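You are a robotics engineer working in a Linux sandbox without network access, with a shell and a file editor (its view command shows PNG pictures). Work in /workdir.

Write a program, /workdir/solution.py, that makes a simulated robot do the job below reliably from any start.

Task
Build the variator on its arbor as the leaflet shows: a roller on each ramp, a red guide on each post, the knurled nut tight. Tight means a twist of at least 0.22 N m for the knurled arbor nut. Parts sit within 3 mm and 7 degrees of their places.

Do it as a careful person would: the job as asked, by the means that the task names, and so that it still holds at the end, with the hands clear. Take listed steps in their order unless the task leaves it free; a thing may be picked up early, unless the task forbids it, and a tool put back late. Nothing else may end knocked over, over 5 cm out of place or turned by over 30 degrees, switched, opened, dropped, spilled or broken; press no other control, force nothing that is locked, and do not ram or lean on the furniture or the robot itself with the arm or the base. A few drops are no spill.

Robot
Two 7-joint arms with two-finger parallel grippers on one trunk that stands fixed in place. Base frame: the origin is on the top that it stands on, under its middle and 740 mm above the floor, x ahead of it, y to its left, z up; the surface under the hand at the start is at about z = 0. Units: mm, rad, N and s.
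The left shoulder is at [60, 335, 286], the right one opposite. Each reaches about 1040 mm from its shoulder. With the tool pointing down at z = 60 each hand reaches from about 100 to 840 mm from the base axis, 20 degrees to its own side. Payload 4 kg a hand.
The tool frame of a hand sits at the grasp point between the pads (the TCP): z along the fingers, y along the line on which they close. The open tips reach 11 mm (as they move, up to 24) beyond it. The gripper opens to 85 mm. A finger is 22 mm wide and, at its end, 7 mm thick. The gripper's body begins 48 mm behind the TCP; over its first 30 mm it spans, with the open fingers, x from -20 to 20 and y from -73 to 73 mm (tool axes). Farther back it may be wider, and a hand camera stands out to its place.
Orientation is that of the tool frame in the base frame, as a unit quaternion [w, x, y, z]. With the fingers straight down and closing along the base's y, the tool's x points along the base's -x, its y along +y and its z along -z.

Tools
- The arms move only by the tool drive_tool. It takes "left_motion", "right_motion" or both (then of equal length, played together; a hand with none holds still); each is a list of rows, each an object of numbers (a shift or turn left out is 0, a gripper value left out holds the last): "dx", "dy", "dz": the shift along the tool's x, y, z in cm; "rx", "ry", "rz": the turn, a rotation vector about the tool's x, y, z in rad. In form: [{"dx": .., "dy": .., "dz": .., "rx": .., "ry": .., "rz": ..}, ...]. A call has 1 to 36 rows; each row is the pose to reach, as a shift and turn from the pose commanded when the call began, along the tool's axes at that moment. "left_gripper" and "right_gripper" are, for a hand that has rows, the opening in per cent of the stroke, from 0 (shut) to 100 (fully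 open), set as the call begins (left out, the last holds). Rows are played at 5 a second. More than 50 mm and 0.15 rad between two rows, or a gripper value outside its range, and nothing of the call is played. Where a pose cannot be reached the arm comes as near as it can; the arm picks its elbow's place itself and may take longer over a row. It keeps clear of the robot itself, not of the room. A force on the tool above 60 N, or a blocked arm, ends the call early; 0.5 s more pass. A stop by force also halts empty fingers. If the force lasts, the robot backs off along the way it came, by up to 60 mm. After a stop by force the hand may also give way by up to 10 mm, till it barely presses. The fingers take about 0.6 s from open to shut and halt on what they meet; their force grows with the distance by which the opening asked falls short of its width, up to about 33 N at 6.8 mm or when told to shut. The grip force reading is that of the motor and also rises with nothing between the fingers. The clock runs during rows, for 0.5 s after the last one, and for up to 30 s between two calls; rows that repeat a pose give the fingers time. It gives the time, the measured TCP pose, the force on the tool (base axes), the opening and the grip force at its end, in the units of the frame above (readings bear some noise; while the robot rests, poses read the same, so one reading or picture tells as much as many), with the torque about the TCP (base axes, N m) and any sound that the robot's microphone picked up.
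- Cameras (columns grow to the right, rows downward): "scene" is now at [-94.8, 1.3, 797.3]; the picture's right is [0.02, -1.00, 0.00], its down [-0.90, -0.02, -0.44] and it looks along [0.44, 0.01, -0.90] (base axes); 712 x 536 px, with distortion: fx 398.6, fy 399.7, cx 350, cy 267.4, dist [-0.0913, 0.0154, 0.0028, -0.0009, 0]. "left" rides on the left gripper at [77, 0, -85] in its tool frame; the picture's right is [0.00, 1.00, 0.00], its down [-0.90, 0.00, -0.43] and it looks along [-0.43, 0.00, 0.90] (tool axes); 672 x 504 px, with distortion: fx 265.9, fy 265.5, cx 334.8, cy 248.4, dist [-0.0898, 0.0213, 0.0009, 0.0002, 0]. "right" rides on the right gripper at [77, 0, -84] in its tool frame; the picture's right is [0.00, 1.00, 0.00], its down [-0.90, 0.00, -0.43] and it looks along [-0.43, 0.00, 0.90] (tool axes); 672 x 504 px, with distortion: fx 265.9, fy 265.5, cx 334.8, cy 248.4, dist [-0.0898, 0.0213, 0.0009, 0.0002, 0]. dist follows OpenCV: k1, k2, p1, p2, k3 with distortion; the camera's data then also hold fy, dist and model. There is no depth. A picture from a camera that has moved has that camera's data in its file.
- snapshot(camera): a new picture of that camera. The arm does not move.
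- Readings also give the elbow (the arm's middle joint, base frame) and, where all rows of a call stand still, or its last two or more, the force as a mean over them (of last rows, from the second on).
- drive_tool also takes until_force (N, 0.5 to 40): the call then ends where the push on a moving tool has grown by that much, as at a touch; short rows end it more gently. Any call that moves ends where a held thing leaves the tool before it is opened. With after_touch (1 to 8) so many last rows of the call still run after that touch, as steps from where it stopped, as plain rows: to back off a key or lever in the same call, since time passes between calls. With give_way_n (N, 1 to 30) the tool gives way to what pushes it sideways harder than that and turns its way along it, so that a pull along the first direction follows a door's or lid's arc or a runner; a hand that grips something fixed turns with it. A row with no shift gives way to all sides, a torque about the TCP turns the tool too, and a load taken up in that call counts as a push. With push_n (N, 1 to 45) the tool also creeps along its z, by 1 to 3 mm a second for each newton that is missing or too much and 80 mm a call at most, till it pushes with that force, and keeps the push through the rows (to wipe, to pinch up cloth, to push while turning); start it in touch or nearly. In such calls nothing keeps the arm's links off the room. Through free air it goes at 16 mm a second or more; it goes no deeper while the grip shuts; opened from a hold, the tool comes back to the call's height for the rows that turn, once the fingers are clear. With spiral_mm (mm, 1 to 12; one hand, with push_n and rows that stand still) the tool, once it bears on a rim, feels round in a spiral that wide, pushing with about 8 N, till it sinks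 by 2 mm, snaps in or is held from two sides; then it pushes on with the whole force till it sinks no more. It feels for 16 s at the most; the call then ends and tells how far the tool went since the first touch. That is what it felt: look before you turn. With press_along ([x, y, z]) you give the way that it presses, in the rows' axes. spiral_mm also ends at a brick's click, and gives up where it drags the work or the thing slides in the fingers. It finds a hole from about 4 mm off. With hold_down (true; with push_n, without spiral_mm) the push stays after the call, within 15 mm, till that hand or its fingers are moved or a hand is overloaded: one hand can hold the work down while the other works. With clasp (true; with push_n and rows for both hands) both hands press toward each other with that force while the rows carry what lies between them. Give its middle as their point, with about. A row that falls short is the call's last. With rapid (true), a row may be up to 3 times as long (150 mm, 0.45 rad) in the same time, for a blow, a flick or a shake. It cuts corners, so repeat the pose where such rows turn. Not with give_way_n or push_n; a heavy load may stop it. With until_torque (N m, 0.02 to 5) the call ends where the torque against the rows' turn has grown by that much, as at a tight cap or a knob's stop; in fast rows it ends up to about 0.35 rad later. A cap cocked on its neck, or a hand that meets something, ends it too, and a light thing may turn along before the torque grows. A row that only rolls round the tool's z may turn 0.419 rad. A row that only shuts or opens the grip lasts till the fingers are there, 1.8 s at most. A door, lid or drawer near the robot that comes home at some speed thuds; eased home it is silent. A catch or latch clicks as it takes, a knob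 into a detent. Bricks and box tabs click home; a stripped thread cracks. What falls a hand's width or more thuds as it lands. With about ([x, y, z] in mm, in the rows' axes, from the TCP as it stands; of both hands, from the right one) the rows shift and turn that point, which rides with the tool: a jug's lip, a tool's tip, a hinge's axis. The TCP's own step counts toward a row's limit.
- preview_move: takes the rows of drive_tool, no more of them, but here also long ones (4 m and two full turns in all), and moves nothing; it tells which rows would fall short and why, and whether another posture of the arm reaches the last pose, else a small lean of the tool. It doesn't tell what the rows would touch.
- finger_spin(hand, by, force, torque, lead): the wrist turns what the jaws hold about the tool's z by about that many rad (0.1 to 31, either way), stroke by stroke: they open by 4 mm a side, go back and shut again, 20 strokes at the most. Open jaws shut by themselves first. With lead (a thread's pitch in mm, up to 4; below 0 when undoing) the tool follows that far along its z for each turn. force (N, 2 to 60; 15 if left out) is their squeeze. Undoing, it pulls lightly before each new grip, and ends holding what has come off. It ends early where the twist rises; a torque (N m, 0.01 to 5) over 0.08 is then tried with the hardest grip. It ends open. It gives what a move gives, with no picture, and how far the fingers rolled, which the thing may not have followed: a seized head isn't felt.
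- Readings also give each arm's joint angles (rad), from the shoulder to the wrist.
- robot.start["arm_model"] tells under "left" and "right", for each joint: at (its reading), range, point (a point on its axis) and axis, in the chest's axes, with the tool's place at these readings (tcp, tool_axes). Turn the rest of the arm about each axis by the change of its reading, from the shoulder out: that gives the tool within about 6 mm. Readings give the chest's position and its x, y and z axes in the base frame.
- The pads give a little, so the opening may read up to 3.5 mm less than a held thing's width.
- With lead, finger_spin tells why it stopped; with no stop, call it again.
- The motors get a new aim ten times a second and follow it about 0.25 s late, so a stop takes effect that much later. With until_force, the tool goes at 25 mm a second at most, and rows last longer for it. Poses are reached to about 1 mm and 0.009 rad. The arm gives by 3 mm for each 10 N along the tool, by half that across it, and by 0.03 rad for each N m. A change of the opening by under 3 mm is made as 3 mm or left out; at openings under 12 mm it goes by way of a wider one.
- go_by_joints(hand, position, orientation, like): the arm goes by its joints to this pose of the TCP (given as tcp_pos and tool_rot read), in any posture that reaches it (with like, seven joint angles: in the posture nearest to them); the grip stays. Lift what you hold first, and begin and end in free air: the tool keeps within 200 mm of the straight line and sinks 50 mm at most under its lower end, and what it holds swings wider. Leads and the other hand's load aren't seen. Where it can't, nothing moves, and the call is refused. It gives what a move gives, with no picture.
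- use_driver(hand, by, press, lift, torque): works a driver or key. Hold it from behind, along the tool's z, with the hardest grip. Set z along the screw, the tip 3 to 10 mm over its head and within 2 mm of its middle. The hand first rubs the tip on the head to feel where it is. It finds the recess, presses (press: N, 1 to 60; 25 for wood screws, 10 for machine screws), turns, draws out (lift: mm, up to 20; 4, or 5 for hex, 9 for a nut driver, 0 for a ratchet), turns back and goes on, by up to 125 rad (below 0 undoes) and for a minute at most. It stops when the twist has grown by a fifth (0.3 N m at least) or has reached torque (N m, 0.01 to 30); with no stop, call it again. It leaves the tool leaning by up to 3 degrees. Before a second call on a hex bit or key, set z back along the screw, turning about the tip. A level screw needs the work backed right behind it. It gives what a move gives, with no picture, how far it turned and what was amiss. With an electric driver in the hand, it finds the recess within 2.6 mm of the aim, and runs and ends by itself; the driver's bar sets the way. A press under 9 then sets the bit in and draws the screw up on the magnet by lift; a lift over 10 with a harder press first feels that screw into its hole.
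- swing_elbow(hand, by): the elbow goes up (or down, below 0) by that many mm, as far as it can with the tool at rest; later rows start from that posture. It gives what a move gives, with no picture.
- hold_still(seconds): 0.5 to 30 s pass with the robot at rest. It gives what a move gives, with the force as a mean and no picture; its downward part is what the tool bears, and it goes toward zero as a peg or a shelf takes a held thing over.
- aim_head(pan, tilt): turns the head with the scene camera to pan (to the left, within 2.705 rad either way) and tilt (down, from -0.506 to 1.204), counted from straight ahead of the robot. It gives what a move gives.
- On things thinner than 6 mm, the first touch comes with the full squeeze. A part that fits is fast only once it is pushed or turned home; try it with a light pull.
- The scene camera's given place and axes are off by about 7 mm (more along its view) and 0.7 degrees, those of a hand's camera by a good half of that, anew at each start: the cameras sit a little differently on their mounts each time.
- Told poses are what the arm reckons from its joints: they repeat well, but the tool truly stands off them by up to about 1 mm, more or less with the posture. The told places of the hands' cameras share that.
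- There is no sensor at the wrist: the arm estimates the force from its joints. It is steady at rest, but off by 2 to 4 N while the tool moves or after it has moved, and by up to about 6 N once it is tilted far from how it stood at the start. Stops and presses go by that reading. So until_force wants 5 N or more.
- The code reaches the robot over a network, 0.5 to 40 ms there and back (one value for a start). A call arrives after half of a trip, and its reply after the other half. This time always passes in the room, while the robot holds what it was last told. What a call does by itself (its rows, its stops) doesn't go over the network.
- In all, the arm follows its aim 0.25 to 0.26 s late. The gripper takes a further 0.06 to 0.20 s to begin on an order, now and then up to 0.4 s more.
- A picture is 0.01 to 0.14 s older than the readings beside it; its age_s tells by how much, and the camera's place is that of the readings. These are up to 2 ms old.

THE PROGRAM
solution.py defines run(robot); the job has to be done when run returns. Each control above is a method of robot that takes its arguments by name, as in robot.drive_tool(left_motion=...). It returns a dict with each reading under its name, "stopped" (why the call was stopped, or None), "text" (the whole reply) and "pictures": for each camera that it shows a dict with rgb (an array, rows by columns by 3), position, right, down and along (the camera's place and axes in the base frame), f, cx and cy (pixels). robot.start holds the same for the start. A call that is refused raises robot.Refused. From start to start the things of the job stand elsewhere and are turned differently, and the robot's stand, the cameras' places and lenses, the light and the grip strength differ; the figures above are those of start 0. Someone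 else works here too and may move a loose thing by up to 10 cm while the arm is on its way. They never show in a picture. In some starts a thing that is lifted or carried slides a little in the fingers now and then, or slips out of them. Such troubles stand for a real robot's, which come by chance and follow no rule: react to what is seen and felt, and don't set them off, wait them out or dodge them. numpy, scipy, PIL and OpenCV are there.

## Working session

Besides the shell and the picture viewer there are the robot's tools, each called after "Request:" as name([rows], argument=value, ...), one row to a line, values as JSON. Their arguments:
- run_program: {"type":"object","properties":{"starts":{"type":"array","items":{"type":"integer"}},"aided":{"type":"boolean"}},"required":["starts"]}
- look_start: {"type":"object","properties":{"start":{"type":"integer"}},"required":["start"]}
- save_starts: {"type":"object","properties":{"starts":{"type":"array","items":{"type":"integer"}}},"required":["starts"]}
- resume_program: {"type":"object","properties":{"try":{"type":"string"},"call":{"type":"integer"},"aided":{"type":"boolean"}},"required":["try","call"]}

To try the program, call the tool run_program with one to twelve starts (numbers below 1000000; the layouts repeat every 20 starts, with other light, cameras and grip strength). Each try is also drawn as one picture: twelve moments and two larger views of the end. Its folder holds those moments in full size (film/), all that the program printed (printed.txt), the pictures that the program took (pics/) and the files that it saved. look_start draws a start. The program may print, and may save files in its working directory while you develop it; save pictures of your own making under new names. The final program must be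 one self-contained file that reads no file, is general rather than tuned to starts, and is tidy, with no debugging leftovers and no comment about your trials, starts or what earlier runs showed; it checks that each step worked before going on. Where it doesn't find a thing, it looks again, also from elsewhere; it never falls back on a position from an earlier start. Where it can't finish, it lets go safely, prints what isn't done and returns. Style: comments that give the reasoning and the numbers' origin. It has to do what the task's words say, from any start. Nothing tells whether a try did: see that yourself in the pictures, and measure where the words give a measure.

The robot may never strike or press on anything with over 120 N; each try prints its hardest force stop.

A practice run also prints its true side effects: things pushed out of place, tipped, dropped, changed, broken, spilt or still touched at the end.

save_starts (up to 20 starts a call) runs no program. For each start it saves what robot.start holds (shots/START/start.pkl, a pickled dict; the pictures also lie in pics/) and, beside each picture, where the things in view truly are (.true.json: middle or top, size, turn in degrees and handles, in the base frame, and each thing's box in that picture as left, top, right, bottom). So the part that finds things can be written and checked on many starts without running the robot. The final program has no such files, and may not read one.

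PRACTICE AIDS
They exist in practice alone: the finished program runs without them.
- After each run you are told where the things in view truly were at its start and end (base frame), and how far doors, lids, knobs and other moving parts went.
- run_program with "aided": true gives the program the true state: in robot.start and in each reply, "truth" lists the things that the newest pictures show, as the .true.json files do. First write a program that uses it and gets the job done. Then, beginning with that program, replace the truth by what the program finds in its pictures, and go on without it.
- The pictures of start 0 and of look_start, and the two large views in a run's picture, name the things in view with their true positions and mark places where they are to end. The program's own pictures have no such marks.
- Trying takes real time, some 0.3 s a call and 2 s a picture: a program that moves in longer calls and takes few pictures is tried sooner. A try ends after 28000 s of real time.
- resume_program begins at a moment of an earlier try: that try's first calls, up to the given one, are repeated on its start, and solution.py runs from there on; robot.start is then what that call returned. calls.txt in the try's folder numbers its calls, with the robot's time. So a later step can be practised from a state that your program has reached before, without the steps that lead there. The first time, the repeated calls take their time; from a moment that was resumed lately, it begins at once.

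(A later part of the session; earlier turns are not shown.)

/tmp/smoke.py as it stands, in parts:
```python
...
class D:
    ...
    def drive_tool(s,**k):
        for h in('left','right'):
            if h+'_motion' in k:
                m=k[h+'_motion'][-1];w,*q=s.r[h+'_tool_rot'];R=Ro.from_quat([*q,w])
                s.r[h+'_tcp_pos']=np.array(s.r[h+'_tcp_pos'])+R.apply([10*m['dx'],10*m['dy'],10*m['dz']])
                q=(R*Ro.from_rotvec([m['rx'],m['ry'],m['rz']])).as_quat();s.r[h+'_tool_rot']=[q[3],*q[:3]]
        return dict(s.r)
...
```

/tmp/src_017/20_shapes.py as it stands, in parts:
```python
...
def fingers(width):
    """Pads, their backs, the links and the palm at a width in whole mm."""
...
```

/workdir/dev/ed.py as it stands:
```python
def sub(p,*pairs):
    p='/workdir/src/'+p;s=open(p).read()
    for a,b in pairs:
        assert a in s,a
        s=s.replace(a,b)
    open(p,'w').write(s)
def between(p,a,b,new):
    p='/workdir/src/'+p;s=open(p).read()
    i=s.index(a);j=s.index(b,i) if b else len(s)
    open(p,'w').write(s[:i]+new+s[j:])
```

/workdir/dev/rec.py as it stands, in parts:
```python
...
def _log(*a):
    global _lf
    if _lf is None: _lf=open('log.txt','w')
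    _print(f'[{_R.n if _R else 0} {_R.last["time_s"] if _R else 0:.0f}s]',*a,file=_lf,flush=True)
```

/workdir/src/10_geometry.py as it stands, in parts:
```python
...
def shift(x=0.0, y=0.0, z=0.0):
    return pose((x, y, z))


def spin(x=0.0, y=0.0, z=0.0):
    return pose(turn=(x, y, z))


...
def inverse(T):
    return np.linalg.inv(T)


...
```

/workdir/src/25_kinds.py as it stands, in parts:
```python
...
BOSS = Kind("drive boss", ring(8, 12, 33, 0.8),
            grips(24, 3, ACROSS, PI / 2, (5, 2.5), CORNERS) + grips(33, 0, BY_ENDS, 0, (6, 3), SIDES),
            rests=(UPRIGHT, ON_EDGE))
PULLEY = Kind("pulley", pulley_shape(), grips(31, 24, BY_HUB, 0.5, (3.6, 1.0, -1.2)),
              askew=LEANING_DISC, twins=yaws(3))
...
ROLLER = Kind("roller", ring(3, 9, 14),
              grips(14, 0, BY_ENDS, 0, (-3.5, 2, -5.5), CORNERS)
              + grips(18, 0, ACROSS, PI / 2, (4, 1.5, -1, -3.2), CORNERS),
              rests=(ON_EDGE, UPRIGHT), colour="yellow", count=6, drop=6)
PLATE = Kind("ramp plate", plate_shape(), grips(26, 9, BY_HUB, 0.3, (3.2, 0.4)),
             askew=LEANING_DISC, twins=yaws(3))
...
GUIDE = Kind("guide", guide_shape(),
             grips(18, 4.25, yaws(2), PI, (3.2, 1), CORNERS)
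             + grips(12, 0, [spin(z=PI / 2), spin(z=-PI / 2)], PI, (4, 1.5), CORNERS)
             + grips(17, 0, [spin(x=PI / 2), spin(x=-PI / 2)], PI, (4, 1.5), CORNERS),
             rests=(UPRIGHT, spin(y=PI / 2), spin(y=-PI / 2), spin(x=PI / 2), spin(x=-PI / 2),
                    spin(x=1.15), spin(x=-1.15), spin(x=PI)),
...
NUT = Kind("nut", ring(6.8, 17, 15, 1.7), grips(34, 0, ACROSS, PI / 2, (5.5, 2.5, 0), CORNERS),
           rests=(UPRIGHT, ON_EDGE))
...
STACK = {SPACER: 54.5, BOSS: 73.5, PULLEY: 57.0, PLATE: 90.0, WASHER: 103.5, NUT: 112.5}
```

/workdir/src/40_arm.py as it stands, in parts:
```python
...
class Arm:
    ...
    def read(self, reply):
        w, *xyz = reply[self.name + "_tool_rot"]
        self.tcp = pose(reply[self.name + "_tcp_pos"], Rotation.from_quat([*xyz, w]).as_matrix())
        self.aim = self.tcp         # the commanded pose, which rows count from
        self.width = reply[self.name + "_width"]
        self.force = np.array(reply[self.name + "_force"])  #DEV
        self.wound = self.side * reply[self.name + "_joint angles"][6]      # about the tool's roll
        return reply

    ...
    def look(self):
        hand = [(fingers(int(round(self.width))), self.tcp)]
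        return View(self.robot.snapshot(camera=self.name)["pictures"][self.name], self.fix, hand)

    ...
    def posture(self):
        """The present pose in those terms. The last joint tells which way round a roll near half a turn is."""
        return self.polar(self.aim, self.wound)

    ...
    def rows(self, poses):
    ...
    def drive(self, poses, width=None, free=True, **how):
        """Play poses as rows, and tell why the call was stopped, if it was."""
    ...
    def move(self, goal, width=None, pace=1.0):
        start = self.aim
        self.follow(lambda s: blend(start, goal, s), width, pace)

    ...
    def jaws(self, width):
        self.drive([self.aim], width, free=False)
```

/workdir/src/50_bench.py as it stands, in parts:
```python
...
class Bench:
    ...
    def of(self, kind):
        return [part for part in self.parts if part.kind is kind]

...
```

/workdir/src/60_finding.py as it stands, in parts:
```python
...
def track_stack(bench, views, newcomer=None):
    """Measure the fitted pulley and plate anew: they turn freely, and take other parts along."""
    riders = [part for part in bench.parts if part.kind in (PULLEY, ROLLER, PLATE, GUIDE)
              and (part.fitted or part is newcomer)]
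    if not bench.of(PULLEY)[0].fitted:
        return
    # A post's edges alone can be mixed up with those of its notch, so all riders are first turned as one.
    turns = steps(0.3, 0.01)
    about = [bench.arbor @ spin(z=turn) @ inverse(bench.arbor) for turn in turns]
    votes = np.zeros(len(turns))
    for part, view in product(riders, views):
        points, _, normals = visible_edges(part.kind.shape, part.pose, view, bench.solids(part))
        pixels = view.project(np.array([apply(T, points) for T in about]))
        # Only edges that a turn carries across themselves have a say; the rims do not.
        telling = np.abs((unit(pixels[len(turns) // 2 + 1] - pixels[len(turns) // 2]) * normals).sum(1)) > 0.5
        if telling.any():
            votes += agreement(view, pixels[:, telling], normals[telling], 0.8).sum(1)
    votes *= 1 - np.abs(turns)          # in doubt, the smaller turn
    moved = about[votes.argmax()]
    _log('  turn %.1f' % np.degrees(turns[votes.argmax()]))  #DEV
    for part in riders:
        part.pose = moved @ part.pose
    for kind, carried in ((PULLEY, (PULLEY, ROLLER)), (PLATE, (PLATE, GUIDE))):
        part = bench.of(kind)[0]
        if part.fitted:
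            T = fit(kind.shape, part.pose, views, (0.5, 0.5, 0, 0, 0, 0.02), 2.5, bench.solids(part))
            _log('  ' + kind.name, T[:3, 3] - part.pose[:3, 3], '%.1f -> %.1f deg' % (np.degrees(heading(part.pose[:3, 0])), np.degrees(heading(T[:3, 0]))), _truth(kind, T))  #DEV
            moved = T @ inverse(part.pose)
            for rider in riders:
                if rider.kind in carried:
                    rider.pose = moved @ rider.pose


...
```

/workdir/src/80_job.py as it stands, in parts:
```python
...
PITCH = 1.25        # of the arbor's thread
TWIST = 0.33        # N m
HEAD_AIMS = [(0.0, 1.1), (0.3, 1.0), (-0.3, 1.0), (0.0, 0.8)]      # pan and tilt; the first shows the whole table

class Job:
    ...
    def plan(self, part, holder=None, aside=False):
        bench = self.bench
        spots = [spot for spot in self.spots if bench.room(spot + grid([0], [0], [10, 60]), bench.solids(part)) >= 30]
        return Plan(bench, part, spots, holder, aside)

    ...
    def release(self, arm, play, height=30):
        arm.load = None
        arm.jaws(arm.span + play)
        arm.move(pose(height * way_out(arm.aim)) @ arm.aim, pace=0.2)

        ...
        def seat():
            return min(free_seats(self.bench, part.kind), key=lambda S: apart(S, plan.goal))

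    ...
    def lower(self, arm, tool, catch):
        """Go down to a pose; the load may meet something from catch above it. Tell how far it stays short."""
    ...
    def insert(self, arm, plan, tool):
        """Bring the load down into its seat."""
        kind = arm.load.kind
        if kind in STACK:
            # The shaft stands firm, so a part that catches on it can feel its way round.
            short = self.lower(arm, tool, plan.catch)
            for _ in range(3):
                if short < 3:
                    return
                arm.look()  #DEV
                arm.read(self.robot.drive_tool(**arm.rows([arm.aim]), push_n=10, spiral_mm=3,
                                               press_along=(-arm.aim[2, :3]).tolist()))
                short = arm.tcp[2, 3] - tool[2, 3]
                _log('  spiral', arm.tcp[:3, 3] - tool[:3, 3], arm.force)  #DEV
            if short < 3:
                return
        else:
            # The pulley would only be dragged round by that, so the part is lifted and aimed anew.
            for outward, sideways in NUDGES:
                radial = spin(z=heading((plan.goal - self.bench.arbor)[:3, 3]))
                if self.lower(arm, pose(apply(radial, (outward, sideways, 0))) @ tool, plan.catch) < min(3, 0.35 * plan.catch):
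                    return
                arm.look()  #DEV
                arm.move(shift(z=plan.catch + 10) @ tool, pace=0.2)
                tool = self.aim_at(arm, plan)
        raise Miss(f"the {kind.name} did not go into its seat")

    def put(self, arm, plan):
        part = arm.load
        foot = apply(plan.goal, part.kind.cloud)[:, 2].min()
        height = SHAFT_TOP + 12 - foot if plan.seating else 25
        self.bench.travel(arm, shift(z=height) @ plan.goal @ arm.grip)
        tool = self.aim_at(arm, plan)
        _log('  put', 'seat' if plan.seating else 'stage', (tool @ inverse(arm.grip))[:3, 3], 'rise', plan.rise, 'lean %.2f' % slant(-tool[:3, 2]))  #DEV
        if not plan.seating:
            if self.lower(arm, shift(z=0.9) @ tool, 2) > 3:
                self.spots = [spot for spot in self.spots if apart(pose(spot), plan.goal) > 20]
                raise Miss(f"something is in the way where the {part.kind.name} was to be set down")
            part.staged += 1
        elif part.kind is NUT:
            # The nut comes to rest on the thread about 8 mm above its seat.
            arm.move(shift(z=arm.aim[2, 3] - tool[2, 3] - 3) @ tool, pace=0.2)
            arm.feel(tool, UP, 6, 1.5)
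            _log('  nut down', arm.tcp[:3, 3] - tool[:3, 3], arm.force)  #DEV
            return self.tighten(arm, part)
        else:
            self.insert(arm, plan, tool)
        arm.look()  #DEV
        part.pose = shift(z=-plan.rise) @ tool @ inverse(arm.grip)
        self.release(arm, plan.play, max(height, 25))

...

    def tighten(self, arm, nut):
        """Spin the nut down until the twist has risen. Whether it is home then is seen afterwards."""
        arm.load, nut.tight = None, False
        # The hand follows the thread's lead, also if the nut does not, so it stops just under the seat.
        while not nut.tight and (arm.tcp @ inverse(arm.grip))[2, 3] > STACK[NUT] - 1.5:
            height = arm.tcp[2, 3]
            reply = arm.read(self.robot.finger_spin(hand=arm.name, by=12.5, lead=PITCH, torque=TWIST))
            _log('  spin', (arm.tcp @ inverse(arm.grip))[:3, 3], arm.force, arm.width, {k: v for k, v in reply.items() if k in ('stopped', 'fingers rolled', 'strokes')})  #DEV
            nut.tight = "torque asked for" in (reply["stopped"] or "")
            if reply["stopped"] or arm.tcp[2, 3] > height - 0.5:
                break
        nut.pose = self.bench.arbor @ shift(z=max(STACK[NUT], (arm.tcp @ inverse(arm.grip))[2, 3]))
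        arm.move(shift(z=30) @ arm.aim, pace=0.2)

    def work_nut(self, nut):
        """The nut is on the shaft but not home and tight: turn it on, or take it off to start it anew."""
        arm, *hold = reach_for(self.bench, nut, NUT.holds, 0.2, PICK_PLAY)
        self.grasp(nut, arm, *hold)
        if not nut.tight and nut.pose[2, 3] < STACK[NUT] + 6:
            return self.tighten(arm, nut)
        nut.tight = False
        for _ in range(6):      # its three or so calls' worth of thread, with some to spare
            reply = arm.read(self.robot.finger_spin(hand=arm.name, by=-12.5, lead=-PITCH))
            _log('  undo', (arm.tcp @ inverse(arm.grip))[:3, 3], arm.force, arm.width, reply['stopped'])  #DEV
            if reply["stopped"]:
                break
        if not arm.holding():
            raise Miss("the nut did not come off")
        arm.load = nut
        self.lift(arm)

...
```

```bash
cd /workdir && cat > /tmp/e.py <<'E'
exec(open('/workdir/dev/ed.py').read())
sub('60_finding.py',
('''    riders = [part for part in bench.parts if part.kind in (PULLEY, ROLLER, PLATE, GUIDE)
              and (part.fitted or part is newcomer)]
    if not bench.of(PULLEY)[0].fitted:
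        return
''','''    if not bench.of(PULLEY)[0].fitted:
        return
    stacked = [part for part in bench.parts if part.fitted or part is newcomer]
    riders = [part for part in stacked if part.kind in (PULLEY, ROLLER, PLATE, GUIDE)]
'''),
('((PULLEY, (PULLEY, ROLLER)), (PLATE','((PULLEY, (BOSS, PULLEY, ROLLER)), (PLATE'),
('''            for rider in riders:
                if rider.kind in carried:
                    rider.pose = moved @ rider.pose
''','''            for other in stacked:
                if other.kind in carried:
                    other.pose = moved @ other.pose
'''))
between('80_job.py','''            short = self.lower(arm, tool, plan.catch)
''','''        else:
            # The pulley would''','''            if self.lower(arm, tool, plan.catch) < 3:
                return
            for _ in range(3):
                arm.look()  #DEV
                arm.read(self.robot.drive_tool(**arm.rows([arm.aim]), push_n=10, spiral_mm=3,
                                               press_along=(-arm.aim[2, :3]).tolist()))
                _log('  spiral', arm.tcp[:3, 3] - tool[:3, 3], arm.force)  #DEV
                # No step on the shaft is so near to a seat: the rest is what it has slid down in the fingers.
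                if arm.tcp[2, 3] - tool[2, 3] < 6:
                    return
''')
between('80_job.py','    def tighten(','    def work_nut','''    def run_down(self, arm, nut):
        """Spin the nut down its thread and tighten it. Whether it is home then is seen afterwards."""
        arm.load = None
        # The hand follows the thread's lead, also if the nut does not, so it stops just under the seat.
        while (arm.tcp @ inverse(arm.grip))[2, 3] > STACK[NUT] - 1.5:
            height = arm.tcp[2, 3]
            reply = arm.read(self.robot.finger_spin(hand=arm.name, by=12.5, lead=PITCH, torque=TIGHT))
            _log('  spin', (arm.tcp @ inverse(arm.grip))[:3, 3], arm.force, arm.width, {k: v for k, v in reply.items() if k in ('stopped', 'fingers rolled', 'strokes')})  #DEV
            if reply["stopped"] or arm.tcp[2, 3] > height - 0.5:
                break
        nut.pose = self.bench.arbor @ shift(z=max(STACK[NUT], (arm.tcp @ inverse(arm.grip))[2, 3]))
        nut.tight = self.tighten(arm) > TIGHT + DOUBT
        self.release(arm, 10)

    def tighten(self, arm):
        """Turn the nut on in small steps with the hardest grip, and give the twist that it has borne.

        A stroke back can drag the nut loose by some degrees, so the last turn is made here, one way only."""
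        def turn():
            arm.drive([arm.aim @ spin(z=0.03)] * 3, free=False)
            _nut(arm)  #DEV
            return -arm.moment @ arm.tcp[:3, 2]

        arm.move(arm.aim @ spin(z=-0.6 - arm.posture[5]).round(9))
        idle = np.mean([turn() for _ in range(4)])      # what the arm reads with open jaws
        arm.jaws(0)
        twists, borne = [0.0], 0.0
        # The pads bite and slip by turns, every 30 degrees of the knurl; 40 steps give them two bites.
        while len(twists) <= 40 and borne < 2 * TIGHT:
            twists.append(turn() - idle)
            borne = max(borne, np.mean(twists[-2:]))
        _log('  twist %.2f' % borne, 'idle %.2f' % idle, np.array(twists))  #DEV
        return borne

''')
sub('80_job.py',('return self.tighten(arm, part)','return self.run_down(arm, part)'),('return self.tighten(arm, nut)','return self.run_down(arm, nut)'),
('''TWIST = 0.33        # N m
''','''TIGHT = 0.22        # N m, as the task asks; the nut is drawn up to twice that if the grip allows
DOUBT = 0.06        # N m by which the arm's reading of a twist scatters
'''),
('arm.move(arm.aim @ spin(z=-0.6 - arm.posture[5]).round(9))','arm.move(arm.aim @ spin(z=-arm.posture[5]))      # to the middle of the wrist\'s range'))
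sub('40_arm.py',('''        self.force = np''','''        self.moment = np.array(reply[self.name + "_moment"])
        self.force = np'''))
E
python /tmp/e.py && cat >> dev/rec.py <<'E'
def _nut(arm):
    y=[x['yaw'] for x in _R.truth.get('all',[]) if x['name'].split()[-1]=='nut']
    _log('      nut',y,arm.moment[2],arm.width)
E
python build.py rec p_job; python /tmp/names.py | grep -v "unused local"
```

```text
1997 lines
unused globals {'_stop'}
attrs set never read {'match'}
methods never used {'_colour', '_smooth', '_field', '_clutter', '__getattr__', '__init__'}
attrs read never set ['CELL', 'aim_head', 'as_matrix', 'as_rotvec', 'cholesky', 'drive_tool', 'extend', 'finger_spin', 'flush', 'format_exc', 'from_matrix', 'from_quat', 'get', 'hold_still', 'index', 'inv', 'items', 'join', 'pop', 'preview_move', 'process_time', 'snapshot', 'svd', 'time', 'values', 'x']
long lines 17
```

Request:
run_program(starts=[2,4,6,7,10,12,13,14,17,18,19], aided=true)

```text
start 2: the program ran to its end; ended at 1006 s after 749 calls; force stops 0; side effects: none; picture: runs/022_start2/film.png
truly, at the start (base frame, mm): brass spacer middle [265.0, 280.0, 23.0], turned -90.0 degrees; drive boss middle [179.0, 144.0, 12.0], turned 86.0 degrees; variator pulley middle [395.0, 330.0, 33.0], turned -90.0 degrees; roller weight middle [255.0, 10.0, 21.0], turned -90.0 degrees; roller weight middle [255.0, -45.0, 21.0], turned -90.0 degrees; roller weight middle [255.0, -100.0, 21.0], turned -90.0 degrees; roller weight middle [310.0, 10.0, 21.0], turned -90.0 degrees; roller weight middle [310.0, -45.0, 21.0], turned -90.0 degrees; roller weight middle [310.0, -100.0, 21.0], turned -90.0 degrees; ramp plate middle [415.0, -30.0, 26.0], turned -90.0 degrees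; slide guide middle [283.0, -197.0, 21.0], turned -130.0 degrees; slide guide middle [341.0, -197.0, 21.0], turned 125.0 degrees; slide guide middle [489.0, -135.0, 21.0], turned 136.0 degrees; arbor washer middle [435.0, -135.0, 22.0], turned -90.0 degrees; knurled arbor nut middle [199.0, 415.0, 14.0], turned 25.0 degrees; variator leaflet middle [613.0, 101.0, 133.0], turned -91.0 degrees
truly, at the end (base frame, mm): variator pulley middle [360.0, 141.0, 77.0], turned -89.0 degrees; ramp plate middle [360.0, 141.0, 96.0], turned -90.0 degrees; slide guide middle [380.0, 108.0, 93.0], turned -60.0 degrees; slide guide middle [379.0, 174.0, 93.0], turned 60.0 degrees; slide guide middle [323.0, 141.0, 93.0], turned -180.0 degrees; knurled arbor nut middle [360.0, 140.0, 112.0], turned 32.0 degrees
calls 749 real 1886 s cpu 171 s

start 4: the program ran to its end; ended at 1312 s after 924 calls; force stops 0; side effects: none; picture: runs/022_start4/film.png
truly, at the start (base frame, mm): brass spacer middle [265.0, 230.0, 23.0], turned -90.0 degrees; drive boss middle [177.0, 141.0, 12.0], turned -90.0 degrees; variator pulley middle [395.0, 280.0, 33.0], turned -90.0 degrees; roller weight middle [255.0, -40.0, 21.0], turned -90.0 degrees; roller weight middle [255.0, -95.0, 21.0], turned -90.0 degrees; roller weight middle [255.0, -150.0, 21.0], turned -90.0 degrees; roller weight middle [310.0, -40.0, 21.0], turned -90.0 degrees; roller weight middle [310.0, -95.0, 21.0], turned -90.0 degrees; roller weight middle [310.0, -150.0, 21.0], turned -90.0 degrees; ramp plate middle [415.0, -80.0, 26.0], turned -90.0 degrees; slide guide middle [176.0, -204.0, 6.0], turned -146.0 degrees; slide guide middle [338.0, -181.0, 21.0], turned 78.0 degrees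; slide guide middle [397.0, -200.0, 21.0], turned -77.0 degrees; arbor washer middle [435.0, -185.0, 22.0], turned -90.0 degrees; knurled arbor nut middle [264.0, 290.0, 20.0], turned -71.0 degrees; variator arbor middle [360.0, 90.0, 63.0], turned -90.0 degrees
truly, at the end (base frame, mm): brass spacer middle [360.0, 90.0, 55.0], turned -102.0 degrees; drive boss middle [677.0, 372.0, 17.0], turned -46.0 degrees; variator pulley middle [394.0, 281.0, 33.0], turned -107.0 degrees; roller weight middle [255.0, -40.0, 21.0], turned -90.0 degrees; roller weight middle [255.0, -95.0, 21.0], turned -90.0 degrees; roller weight middle [255.0, -150.0, 21.0], turned -90.0 degrees; roller weight middle [310.0, -40.0, 21.0], turned -90.0 degrees; roller weight middle [310.0, -95.0, 21.0], turned -90.0 degrees; roller weight middle [310.0, -150.0, 21.0], turned -90.0 degrees; ramp plate middle [415.0, -80.0, 26.0], turned -90.0 degrees; slide guide middle [176.0, -204.0, 6.0], turned -146.0 degrees; slide guide middle [338.0, -181.0, 21.0], turned 78.0 degrees; slide guide middle [397.0, -200.0, 21.0], turned -77.0 degrees; arbor washer middle [435.0, -185.0, 22.0], turned -90.0 degrees; knurled arbor nut middle [264.0, 290.0, 20.0], turned -71.0 degrees
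calls 924 real 2270 s cpu 905 s

start 6: the program ran to its end; ended at 991 s after 744 calls; force stops 0; side effects: none; picture: runs/022_start6/film.png
truly, at the start (base frame, mm): brass spacer middle [265.0, 230.0, 23.0], turned -90.0 degrees; drive boss middle [271.0, 38.0, 29.0], turned -147.0 degrees; variator pulley middle [395.0, 280.0, 33.0], turned -90.0 degrees; roller weight middle [255.0, -40.0, 21.0], turned -90.0 degrees; roller weight middle [255.0, -95.0, 21.0], turned -90.0 degrees; roller weight middle [255.0, -150.0, 21.0], turned -90.0 degrees; roller weight middle [310.0, -40.0, 21.0], turned -90.0 degrees; roller weight middle [310.0, -95.0, 21.0], turned -90.0 degrees; roller weight middle [310.0, -150.0, 21.0], turned -90.0 degrees; ramp plate middle [415.0, -80.0, 26.0], turned -90.0 degrees; slide guide middle [223.0, -272.0, 9.0], turned 111.0 degrees; slide guide middle [337.0, -183.0, 21.0], turned -56.0 degrees; slide guide middle [382.0, -279.0, 9.0], turned -177.0 degrees; arbor washer middle [435.0, -185.0, 22.0], turned -90.0 degrees; knurled arbor nut middle [243.0, 390.0, 20.0], turned -109.0 degrees; variator leaflet middle [600.0, 90.0, 133.0], turned -90.0 degrees
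truly, at the end (base frame, mm): variator pulley middle [352.0, 105.0, 84.0], turned -87.0 degrees; ramp plate middle [351.0, 105.0, 103.0], turned -87.0 degrees; slide guide middle [371.0, 73.0, 100.0], turned -57.0 degrees; slide guide middle [368.0, 138.0, 103.0], turned 63.0 degrees; arbor washer middle [351.0, 104.0, 110.0], turned -78.0 degrees; knurled arbor nut middle [350.0, 104.0, 119.0], turned 164.0 degrees; variator arbor middle [353.0, 106.0, 70.0], turned -86.0 degrees; variator parts board middle [344.0, 93.0, 13.0], turned -90.0 degrees; variator leaflet middle [600.0, 90.0, 133.0], turned -90.0 degrees
calls 744 real 1959 s cpu 192 s

start 7: the program ran to its end; ended at 1191 s after 815 calls; force stops 0; side effects: none; picture: runs/022_start7/film.png
truly, at the start (base frame, mm): brass spacer middle [215.0, 180.0, 23.0], turned -90.0 degrees; drive boss middle [216.0, 129.0, 29.0], turned 54.0 degrees; variator pulley middle [345.0, 230.0, 33.0], turned -90.0 degrees; roller weight middle [205.0, -90.0, 21.0], turned -90.0 degrees; roller weight middle [205.0, -145.0, 21.0], turned -90.0 degrees; roller weight middle [205.0, -200.0, 21.0], turned -90.0 degrees; roller weight middle [260.0, -90.0, 21.0], turned -90.0 degrees; roller weight middle [260.0, -145.0, 21.0], turned -90.0 degrees; roller weight middle [260.0, -200.0, 21.0], turned -90.0 degrees; ramp plate middle [365.0, -130.0, 26.0], turned -90.0 degrees; slide guide middle [142.0, -290.0, 9.0], turned -102.0 degrees; slide guide middle [341.0, -297.0, 21.0], turned -20.0 degrees; slide guide middle [467.0, -226.0, 9.0], turned 80.0 degrees; arbor washer middle [385.0, -235.0, 22.0], turned -90.0 degrees; knurled arbor nut middle [173.0, 305.0, 20.0], turned -3.0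 degrees; variator leaflet middle [563.0, 67.0, 133.0], turned -92.0 degrees
truly, at the end (base frame, mm): variator pulley middle [311.0, 41.0, 77.0], turned -90.0 degrees; ramp plate middle [311.0, 40.0, 96.0], turned -91.0 degrees; slide guide middle [329.0, 8.0, 93.0], turned -60.0 degrees; slide guide middle [330.0, 74.0, 93.0], turned 59.0 degrees; slide guide middle [273.0, 41.0, 93.0], turned 179.0 degrees; knurled arbor nut middle [311.0, 40.0, 112.0], turned 11.0 degrees
calls 815 real 1971 s cpu 234 s

start 10: the program did not end by itself; ended at 344 s after 308 calls; force stops 0; side effects: none; picture: runs/022_start10/film.png
truly, at the start (base frame, mm): brass spacer middle [265.0, 230.0, 23.0], turned -90.0 degrees; drive boss middle [214.0, 210.0, 29.0], turned 36.0 degrees; variator pulley middle [395.0, 280.0, 33.0], turned -90.0 degrees; roller weight middle [255.0, -40.0, 21.0], turned -90.0 degrees; roller weight middle [255.0, -95.0, 21.0], turned -90.0 degrees; roller weight middle [255.0, -150.0, 21.0], turned -90.0 degrees; roller weight middle [310.0, -40.0, 21.0], turned -90.0 degrees; roller weight middle [310.0, -95.0, 21.0], turned -90.0 degrees; roller weight middle [310.0, -150.0, 21.0], turned -90.0 degrees; ramp plate middle [415.0, -80.0, 26.0], turned -90.0 degrees; slide guide middle [181.0, 14.0, 9.0], turned -38.0 degrees; slide guide middle [299.0, 0.0, 21.0], turned -143.0 degrees; slide guide middle [537.0, -217.0, 6.0], turned 31.0 degrees; arbor washer middle [435.0, -185.0, 22.0], turned -90.0 degrees; knurled arbor nut middle [179.0, 351.0, 8.0], turned 13.0 degrees; variator leaflet middle [609.0, 95.0, 133.0], turned -90.0 degrees
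truly, at the end (base frame, mm): brass spacer middle [360.0, 91.0, 55.0], turned -118.0 degrees; drive boss middle [360.0, 90.0, 74.0], turned 17.0 degrees; variator pulley middle [360.0, 91.0, 78.0], turned -90.0 degrees; roller weight middle [255.0, -40.0, 21.0], turned -90.0 degrees; roller weight middle [255.0, -95.0, 21.0], turned -90.0 degrees; roller weight middle [309.0, -13.0, 21.0], turned -156.0 degrees; roller weight middle [360.0, 66.0, 77.0], turned -90.0 degrees; roller weight middle [310.0, -95.0, 21.0], turned -90.0 degrees; roller weight middle [310.0, -150.0, 21.0], turned -90.0 degrees; ramp plate middle [415.0, -80.0, 26.0], turned -90.0 degrees; slide guide middle [181.0, 14.0, 9.0], turned -38.0 degrees; slide guide middle [298.0, 3.0, 21.0], turned -140.0 degrees; slide guide middle [537.0, -217.0, 6.0], turned 31.0 degrees; arbor washer middle [435.0, -185.0, 22.0], turned -90.0 degrees; knurled arbor nut middle [179.0, 351.0, 8.0], turned 13.0 degrees; variator arbor middle [360.0, 90.0, 63.0], turned -90.0 degrees

start 12: the program ran to its end; ended at 936 s after 1110 calls; force stops 0; side effects: none; picture: runs/022_start12/film.png
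truly, at the start (base frame, mm): brass spacer middle [215.0, 180.0, 23.0], turned -90.0 degrees; drive boss middle [170.0, 372.0, 29.0], turned -89.0 degrees; variator pulley middle [345.0, 230.0, 33.0], turned -90.0 degrees; roller weight middle [205.0, -90.0, 21.0], turned -90.0 degrees; roller weight middle [205.0, -145.0, 21.0], turned -90.0 degrees; roller weight middle [205.0, -200.0, 21.0], turned -90.0 degrees; roller weight middle [260.0, -90.0, 21.0], turned -90.0 degrees; roller weight middle [260.0, -145.0, 21.0], turned -90.0 degrees; roller weight middle [260.0, -200.0, 21.0], turned -90.0 degrees; ramp plate middle [365.0, -130.0, 26.0], turned -90.0 degrees; slide guide middle [137.0, -272.0, 9.0], turned 48.0 degrees; slide guide middle [426.0, -259.0, 21.0], turned 107.0 degrees; slide guide middle [447.0, -229.0, 9.0], turned 178.0 degrees; arbor washer middle [385.0, -235.0, 22.0], turned -90.0 degrees; knurled arbor nut middle [150.0, 168.0, 14.0], turned 13.0 degrees; variator leaflet middle [553.0, 98.0, 133.0], turned -90.0 degrees
truly, at the end (base frame, mm): variator pulley middle [310.0, 39.0, 78.0], turned -93.0 degrees; ramp plate middle [310.0, 40.0, 96.0], turned -94.0 degrees; slide guide middle [137.0, -272.0, 9.0], turned 48.0 degrees; slide guide middle [426.0, -259.0, 21.0], turned 107.0 degrees; slide guide middle [447.0, -229.0, 9.0], turned 178.0 degrees; arbor washer middle [385.0, -235.0, 22.0], turned -90.0 degrees; knurled arbor nut middle [150.0, 168.0, 14.0], turned 13.0 degrees
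calls 1110 real 1715 s cpu 349 s

start 13: the program ran to its end; ended at 963 s after 704 calls; force stops 0; side effects: none; picture: runs/022_start13/film.png
truly, at the start (base frame, mm): brass spacer middle [215.0, 230.0, 23.0], turned -90.0 degrees; drive boss middle [114.0, 112.0, 17.0], turned 123.0 degrees; variator pulley middle [345.0, 280.0, 33.0], turned -90.0 degrees; roller weight middle [205.0, -40.0, 21.0], turned -90.0 degrees; roller weight middle [205.0, -95.0, 21.0], turned -90.0 degrees; roller weight middle [205.0, -150.0, 21.0], turned -90.0 degrees; roller weight middle [260.0, -40.0, 21.0], turned -90.0 degrees; roller weight middle [260.0, -95.0, 21.0], turned -90.0 degrees; roller weight middle [260.0, -150.0, 21.0], turned -90.0 degrees; ramp plate middle [365.0, -80.0, 26.0], turned -90.0 degrees; slide guide middle [118.0, -45.0, 9.0], turned -36.0 degrees; slide guide middle [252.0, -274.0, 9.0], turned 110.0 degrees; slide guide middle [402.0, -236.0, 21.0], turned 149.0 degrees; arbor washer middle [385.0, -185.0, 22.0], turned -90.0 degrees; knurled arbor nut middle [172.0, 146.0, 20.0], turned -60.0 degrees; variator leaflet middle [554.0, 33.0, 133.0], turned -90.0 degrees
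truly, at the end (base frame, mm): variator pulley middle [310.0, 92.0, 82.0], turned -91.0 degrees; ramp plate middle [310.0, 91.0, 100.0], turned -91.0 degrees; slide guide middle [328.0, 58.0, 95.0], turned -60.0 degrees; slide guide middle [271.0, 92.0, 98.0], turned 179.0 degrees; slide guide middle [330.0, 124.0, 100.0], turned 58.0 degrees; arbor washer middle [310.0, 90.0, 107.0], turned -70.0 degrees; knurled arbor nut middle [310.0, 90.0, 116.0], turned -90.0 degrees; variator arbor middle [310.0, 93.0, 67.0], turned -91.0 degrees; variator parts board middle [300.0, 88.0, 13.0], turned -90.0 degrees; variator leaflet middle [554.0, 33.0, 133.0], turned -90.0 degrees
calls 704 real 1959 s cpu 164 s

start 14: the program ran to its end; ended at 924 s after 682 calls; force stops 0; side effects: none; picture: runs/022_start14/film.png
truly, at the start (base frame, mm): brass spacer middle [265.0, 280.0, 23.0], turned -90.0 degrees; drive boss middle [223.0, 229.0, 29.0], turned 106.0 degrees; variator pulley middle [395.0, 330.0, 33.0], turned -90.0 degrees; roller weight middle [255.0, 10.0, 21.0], turned -90.0 degrees; roller weight middle [255.0, -45.0, 21.0], turned -90.0 degrees; roller weight middle [255.0, -100.0, 21.0], turned -90.0 degrees; roller weight middle [310.0, 10.0, 21.0], turned -90.0 degrees; roller weight middle [310.0, -45.0, 21.0], turned -90.0 degrees; roller weight middle [310.0, -100.0, 21.0], turned -90.0 degrees; ramp plate middle [415.0, -30.0, 26.0], turned -90.0 degrees; slide guide middle [234.0, 58.0, 21.0], turned -58.0 degrees; slide guide middle [504.0, -94.0, 9.0], turned 172.0 degrees; slide guide middle [392.0, -119.0, 21.0], turned 33.0 degrees; arbor washer middle [435.0, -135.0, 22.0], turned -90.0 degrees; knurled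 arbor nut middle [245.0, 168.0, 20.0], turned 35.0 degrees; variator leaflet middle [609.0, 180.0, 133.0], turned -92.0 degrees
truly, at the end (base frame, mm): variator pulley middle [360.0, 140.0, 77.0], turned -93.0 degrees; ramp plate middle [360.0, 140.0, 96.0], turned -93.0 degrees; slide guide middle [381.0, 172.0, 93.0], turned 57.0 degrees; slide guide middle [322.0, 142.0, 93.0], turned 177.0 degrees; slide guide middle [378.0, 105.0, 93.0], turned -63.0 degrees; arbor washer middle [361.0, 140.0, 103.0], turned -77.0 degrees; knurled arbor nut middle [360.0, 140.0, 112.0], turned 38.0 degrees
calls 682 real 1719 s cpu 156 s

start 17: the program ran to its end; ended at 1001 s after 757 calls; force stops 0; side effects: none; picture: runs/022_start17/film.png
truly, at the start (base frame, mm): brass spacer middle [265.0, 230.0, 23.0], turned -90.0 degrees; drive boss middle [164.0, 114.0, 17.0], turned -46.0 degrees; variator pulley middle [395.0, 280.0, 33.0], turned -90.0 degrees; roller weight middle [255.0, -40.0, 21.0], turned -90.0 degrees; roller weight middle [255.0, -95.0, 21.0], turned -90.0 degrees; roller weight middle [255.0, -150.0, 21.0], turned -90.0 degrees; roller weight middle [310.0, -40.0, 21.0], turned -90.0 degrees; roller weight middle [310.0, -95.0, 21.0], turned -90.0 degrees; roller weight middle [310.0, -150.0, 21.0], turned -90.0 degrees; ramp plate middle [415.0, -80.0, 26.0], turned -90.0 degrees; slide guide middle [189.0, -215.0, 9.0], turned -52.0 degrees; slide guide middle [387.0, -178.0, 21.0], turned 166.0 degrees; slide guide middle [475.0, -212.0, 21.0], turned 140.0 degrees; arbor washer middle [435.0, -185.0, 22.0], turned -90.0 degrees; knurled arbor nut middle [200.0, 165.0, 14.0], turned 176.0 degrees; variator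 leaflet middle [608.0, 79.0, 133.0], turned -90.0 degrees
truly, at the end (base frame, mm): variator pulley middle [358.0, 94.0, 84.0], turned -91.0 degrees; ramp plate middle [358.0, 93.0, 103.0], turned -90.0 degrees; slide guide middle [377.0, 126.0, 103.0], turned 59.0 degrees; slide guide middle [376.0, 59.0, 99.0], turned -60.0 degrees; arbor washer middle [357.0, 93.0, 110.0], turned -75.0 degrees; knurled arbor nut middle [357.0, 92.0, 119.0], turned 163.0 degrees; variator arbor middle [359.0, 95.0, 70.0], turned -90.0 degrees; variator parts board middle [343.0, 93.0, 13.0], turned -90.0 degrees; variator leaflet middle [608.0, 79.0, 133.0], turned -90.0 degrees
calls 757 real 1924 s cpu 171 s

start 18: the program ran to its end; ended at 928 s after 683 calls; force stops 0; side effects: none; picture: runs/022_start18/film.png
truly, at the start (base frame, mm): brass spacer middle [265.0, 230.0, 23.0], turned -90.0 degrees; drive boss middle [240.0, 90.0, 29.0], turned -53.0 degrees; variator pulley middle [395.0, 280.0, 33.0], turned -90.0 degrees; roller weight middle [255.0, -40.0, 21.0], turned -90.0 degrees; roller weight middle [255.0, -95.0, 21.0], turned -90.0 degrees; roller weight middle [255.0, -150.0, 21.0], turned -90.0 degrees; roller weight middle [310.0, -40.0, 21.0], turned -90.0 degrees; roller weight middle [310.0, -95.0, 21.0], turned -90.0 degrees; roller weight middle [310.0, -150.0, 21.0], turned -90.0 degrees; ramp plate middle [415.0, -80.0, 26.0], turned -90.0 degrees; slide guide middle [196.0, -223.0, 9.0], turned -18.0 degrees; slide guide middle [440.0, -233.0, 21.0], turned 171.0 degrees; slide guide middle [487.0, -190.0, 21.0], turned 111.0 degrees; arbor washer middle [435.0, -185.0, 22.0], turned -90.0 degrees; knurled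 arbor nut middle [222.0, 393.0, 20.0], turned 58.0 degrees; variator leaflet middle [618.0, 47.0, 133.0], turned -91.0 degrees
truly, at the end (base frame, mm): variator pulley middle [360.0, 90.0, 77.0], turned -88.0 degrees; ramp plate middle [360.0, 90.0, 96.0], turned -89.0 degrees; slide guide middle [380.0, 58.0, 93.0], turned -58.0 degrees; slide guide middle [322.0, 89.0, 93.0], turned -178.0 degrees; slide guide middle [379.0, 124.0, 93.0], turned 63.0 degrees; arbor washer middle [360.0, 90.0, 103.0], turned -70.0 degrees; knurled arbor nut middle [360.0, 90.0, 112.0], turned -15.0 degrees
calls 683 real 1770 s cpu 172 s

start 19: the program ran to its end; ended at 1004 s after 735 calls; force stops 0; side effects: none; picture: runs/022_start19/film.png
truly, at the start (base frame, mm): brass spacer middle [265.0, 230.0, 23.0], turned -90.0 degrees; drive boss middle [191.0, 140.0, 17.0], turned 93.0 degrees; variator pulley middle [395.0, 280.0, 33.0], turned -90.0 degrees; roller weight middle [255.0, -40.0, 21.0], turned -90.0 degrees; roller weight middle [255.0, -95.0, 21.0], turned -90.0 degrees; roller weight middle [255.0, -150.0, 21.0], turned -90.0 degrees; roller weight middle [310.0, -40.0, 21.0], turned -90.0 degrees; roller weight middle [310.0, -95.0, 21.0], turned -90.0 degrees; roller weight middle [310.0, -150.0, 21.0], turned -90.0 degrees; ramp plate middle [415.0, -80.0, 26.0], turned -90.0 degrees; slide guide middle [284.0, -279.0, 9.0], turned -113.0 degrees; slide guide middle [367.0, -172.0, 21.0], turned 177.0 degrees; slide guide middle [360.0, -250.0, 21.0], turned -23.0 degrees; arbor washer middle [435.0, -185.0, 22.0], turned -90.0 degrees; knurled arbor nut middle [189.0, 382.0, 8.0], turned 129.0 degrees; variator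 leaflet middle [617.0, 80.0, 133.0], turned -91.0 degrees
truly, at the end (base frame, mm): variator pulley middle [358.0, 88.0, 77.0], turned -76.0 degrees; ramp plate middle [359.0, 88.0, 96.0], turned -76.0 degrees; slide guide middle [385.0, 60.0, 93.0], turned -46.0 degrees; slide guide middle [321.0, 78.0, 94.0], turned -167.0 degrees; slide guide middle [369.0, 125.0, 93.0], turned 74.0 degrees; arbor washer middle [359.0, 88.0, 103.0], turned -69.0 degrees; knurled arbor nut middle [359.0, 88.0, 112.0], turned 170.0 degrees; variator arbor middle [359.0, 88.0, 63.0], turned -90.0 degrees; variator parts board middle [350.0, 88.0, 13.0], turned -90.0 degrees; variator leaflet middle [617.0, 80.0, 133.0], turned -91.0 degrees
calls 735 real 1928 s cpu 165 s
```

```bash
cd /workdir; for s in 2 4 6 7 10 12 13 14 17 18 19; do echo "== $s"; grep -E "PRINT|twist|REFUSED|Trace|square|Error" runs/022_start$s/log.txt | grep -v "changed by as much" | sed 's/  */ /g' | cut -c1-250 | awk '{k=$0; sub(/^\[[^]]*\]/,"",k); if(c[k]++<2) print}'; done; cat runs/022_start10/printed.txt | tail -5; tail -5 runs/022_start10/log.txt
```

```text
== 2
[597 657s] square up -5.4
[706 956s] stop: finger_spin the twist at the wrist rose to the torque asked for
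[706 956s] spin [359.61 140.44 113.37] [ 0.1 1.5 -0.9] 50.5 {'stopped': 'the twist at the wrist rose to the torque asked for', 'fingers rolled': 0.017, 'strokes': 2}
[735 990s] twist 0.49 idle 0.02 [ 0. 0.3 0.08 0.44 0.24 0.38 0.2 0.19 0.15 0.09 0.14 -0.08 0.04 0.03 -0.02 -0.03 0.15 0.16 0.27 0.32 0.27 0.34 0.49 0.48]
[749 1006s] PRINT The variator is built and its nut is tight.
== 4
[150 208s] PRINT something is in the way where the drive boss was to be set down
[160 219s] PRINT no view of the drive boss
[180 242s] PRINT the drive boss is no longer seen where it was
[190 247s] PRINT The drive boss is not where it was; looking round there.
[220 285s] PRINT no view of the drive boss
[221 286s] PRINT Looking for the drive boss all over the bench.
[294 387s] PRINT Looking for the drive boss all over the bench.
[355 472s] PRINT the drive boss was not found
[477 654s] PRINT the drive boss was not found
[921 1310s] PRINT the left arm was held up: it fell short
[924 1312s] PRINT Not fitted: drive boss, pulley, roller, roller, roller, roller, roller, roller, ramp plate, guide, guide, guide, washer, nut
== 6
[351 390s] PRINT the fingers met something beside the roller
[401 447s] PRINT The roller is not where it was; looking round there.
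[678 910s] stop: finger_spin the twist at the wrist rose to the torque asked for
[678 910s] spin [360.7 89.27 113.93] [ 0.7 -1.3 0.2] 50.3 {'stopped': 'the twist at the wrist rose to the torque asked for', 'fingers rolled': 0.209, 'strokes': 2}
[725 964s] twist 0.13 idle -0.12 [ 0. -0.03 -0.06 0.07 -0.23 -0.27 -0.25 -0.13 -0.19 -0.18 0.04 0.07 -0.01 -0.02 -0. -0.06 -0.11 0.12 0.07 0.05 0.04 0.15 0.04 0.14 -0.15 -0.32 -0.16 -0.17 -0.17 -0.09 -0.13 -0.16 -0.06
[727 966s] PRINT no view of the nut
[728 968s] PRINT no view of the nut
[741 988s] PRINT no clear way for the left arm
[742 989s] PRINT no clear way for the left arm
[744 991s] PRINT Not fitted: nut
== 7
[464 520s] PRINT the fingers met something beside the guide
[487 557s] PRINT the fingers met something beside the guide
[651 789s] PRINT the right arm was held up: stopped in row 15 (right hand): the arm was blocked (forearm on something outside); the commanded pose is now the measured one
[781 1154s] stop: finger_spin the twist at the wrist rose to the torque asked for
[781 1154s] spin [306.8 37.2 114.3] [-1.8 0.2 1.4] 50.4 {'stopped': 'the twist at the wrist rose to the torque asked for', 'fingers rolled': 0.192, 'strokes': 2}
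[802 1178s] twist 0.45 idle 0.02 [0. 0.26 0.31 0.23 0.31 0.26 0.15 0.17 0.12 0.01 0.06 0.04 0.26 0.35 0.47 0.43]
[815 1191s] PRINT The variator is built and its nut is tight.
== 10
[137 183s] PRINT the spacer has slid in the fingers
[280 323s] PRINT the roller has slipped out of the fingers
[290 329s] PRINT The roller is not where it was; looking round there.
== 12
[221 291s] PRINT the jaws shut to 0 mm on the roller
[232 299s] PRINT The roller is not where it was; looking round there.
[537 583s] PRINT no clear way for the right arm
[575 606s] PRINT no clear way for the right arm
[1110 936s] PRINT Not fitted: guide, guide, guide, washer, nut
== 13
[324 377s] PRINT the roller has slipped out of the fingers
[637 881s] stop: finger_spin the twist at the wrist rose to the torque asked for
[637 881s] spin [310.95 91.07 113.57] [0.4 0.3 0.1] 50.4 {'stopped': 'the twist at the wrist rose to the torque asked for', 'fingers rolled': 0.192, 'strokes': 2}
[684 936s] twist 0.42 idle 0.13 [ 0. 0.19 0.27 0.18 0.11 0.06 0.22 0.22 0.14 0.12 0.21 0.22 0.16 0.09 -0.03 -0.01 -0.06 -0.12 -0.06 0.26 0.25 0.35 0.42 0.3 0.26 0.06 0.34 0.41 0.35 0.33 0.41 0.31 0.48
[686 939s] PRINT no view of the nut
[687 941s] PRINT no view of the nut
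[701 961s] PRINT no clear way for the right arm
[702 962s] PRINT no clear way for the right arm
[704 963s] PRINT Not fitted: nut
== 14
[627 860s] stop: finger_spin the twist at the wrist rose to the torque asked for
[627 860s] spin [359.56 140. 111.78] [0.6 3.2 2.6] 50.4 {'stopped': 'the twist at the wrist rose to the torque asked for', 'fingers rolled': 0.192, 'strokes': 2}
[668 907s] twist 0.48 idle 0.07 [ 0. 0.38 0.27 0.43 0.27 0.19 0.21 0.09 0.17 0.12 0.16 0.12 -0.04 0.08 -0.01 0.34 0.34 0.48 0.25 0.29 0.32 0.32 0.35 0.25 0.13 0.08 0.06 0.19 0.19 0.09 0.18 0.13 -0.06
[682 924s] PRINT The variator is built and its nut is tight.
== 17
[562 605s] square up -3.7
[663 712s] PRINT the fingers met something beside the nut
[691 918s] stop: finger_spin the twist at the wrist rose to the torque asked for
[691 918s] spin [361.28 89.97 113.47] [-0.3 0.9 0.7] 50.3 {'stopped': 'the twist at the wrist rose to the torque asked for', 'fingers rolled': 0.192, 'strokes': 2}
[738 972s] twist 0.24 idle -0.08 [ 0. -0.07 -0.03 0.03 0.08 0.15 0.16 0.16 0.17 0.18 0.16 0.18 0.05 -0.02 -0.02 -0.02 -0.01 0.03 0.01 -0.03 0.01 0.01 0.03 0.06 -0. -0.13 -0.09 -0.04 -0.03 0.02 0. -0.04 -0.03
[740 976s] PRINT the left arm was held up: it fell short
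[741 977s] PRINT no view of the nut
[742 978s] PRINT no view of the nut
[754 998s] PRINT no clear way for the left arm
[755 999s] PRINT no clear way for the left arm
[757 1001s] PRINT Not fitted: nut
== 18
[670 912s] twist 0.48 idle 0.00 [0. 0.05 0.15 0.16 0.18 0.2 0.1 0.13 0.17 0.28 0.23 0.25 0.25 0.32 0.29 0.31 0.1 0.25 0.08 0.09 0.05 0.09 0.15 0.29 0.33 0.4 0.37 0.45 0.51]
[683 928s] PRINT The variator is built and its nut is tight.
== 19
[632 692s] PRINT the fingers met something beside the nut
[667 919s] stop: finger_spin the twist at the wrist rose to the torque asked for
[667 919s] spin [356.18 85.31 113.58] [ 0. 2.2 -1.5] 50.5 {'stopped': 'the twist at the wrist rose to the torque asked for', 'fingers rolled': 0.192, 'strokes': 2}
[714 974s] twist 0.00 idle 0.12 [ 0. -0.05 -0.17 -0.15 -0.14 -0.16 -0.15 -0.13 -0.12 -0.11 -0.22 -0.15 -0.05 -0.09 -0.08 -0.01 0. -0.2 -0.14 -0.03 -0.09 -0.09 -0.1 -0.08 -0.12 -0.12 -0.07 -0.11 -0.12 -0.23 -0.22 -0.17 -0.15
[716 977s] PRINT the right arm was held up: stopped in row 1 (right hand): the held thing left the tool; the commanded pose is now the measured one
[718 981s] PRINT no view of the nut
[719 982s] PRINT no view of the nut
[732 1002s] PRINT no clear way for the right arm
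[733 1002s] PRINT no clear way for the right arm
[735 1004s] PRINT Not fitted: nut
[278 321s]      held true-est [ 0.57  0.36 -0.13] tilt 90 yaw -90.0 est tilt 90
[280 323s]    stop: drive_tool stopped in row 9 (right hand): the held thing left the tool; the commanded pose is now the measured one
[280 323s] PRINT the roller has slipped out of the fingers
[290 329s] PRINT The roller is not where it was; looking round there.
[308 344s] FOUND roller [309.48 -12.1   21.  ] tilt 90 yaw -65.8 m 0.71 true-est [-0.48 -0.9   0.  ] tilt 90 yaw -156.0
```

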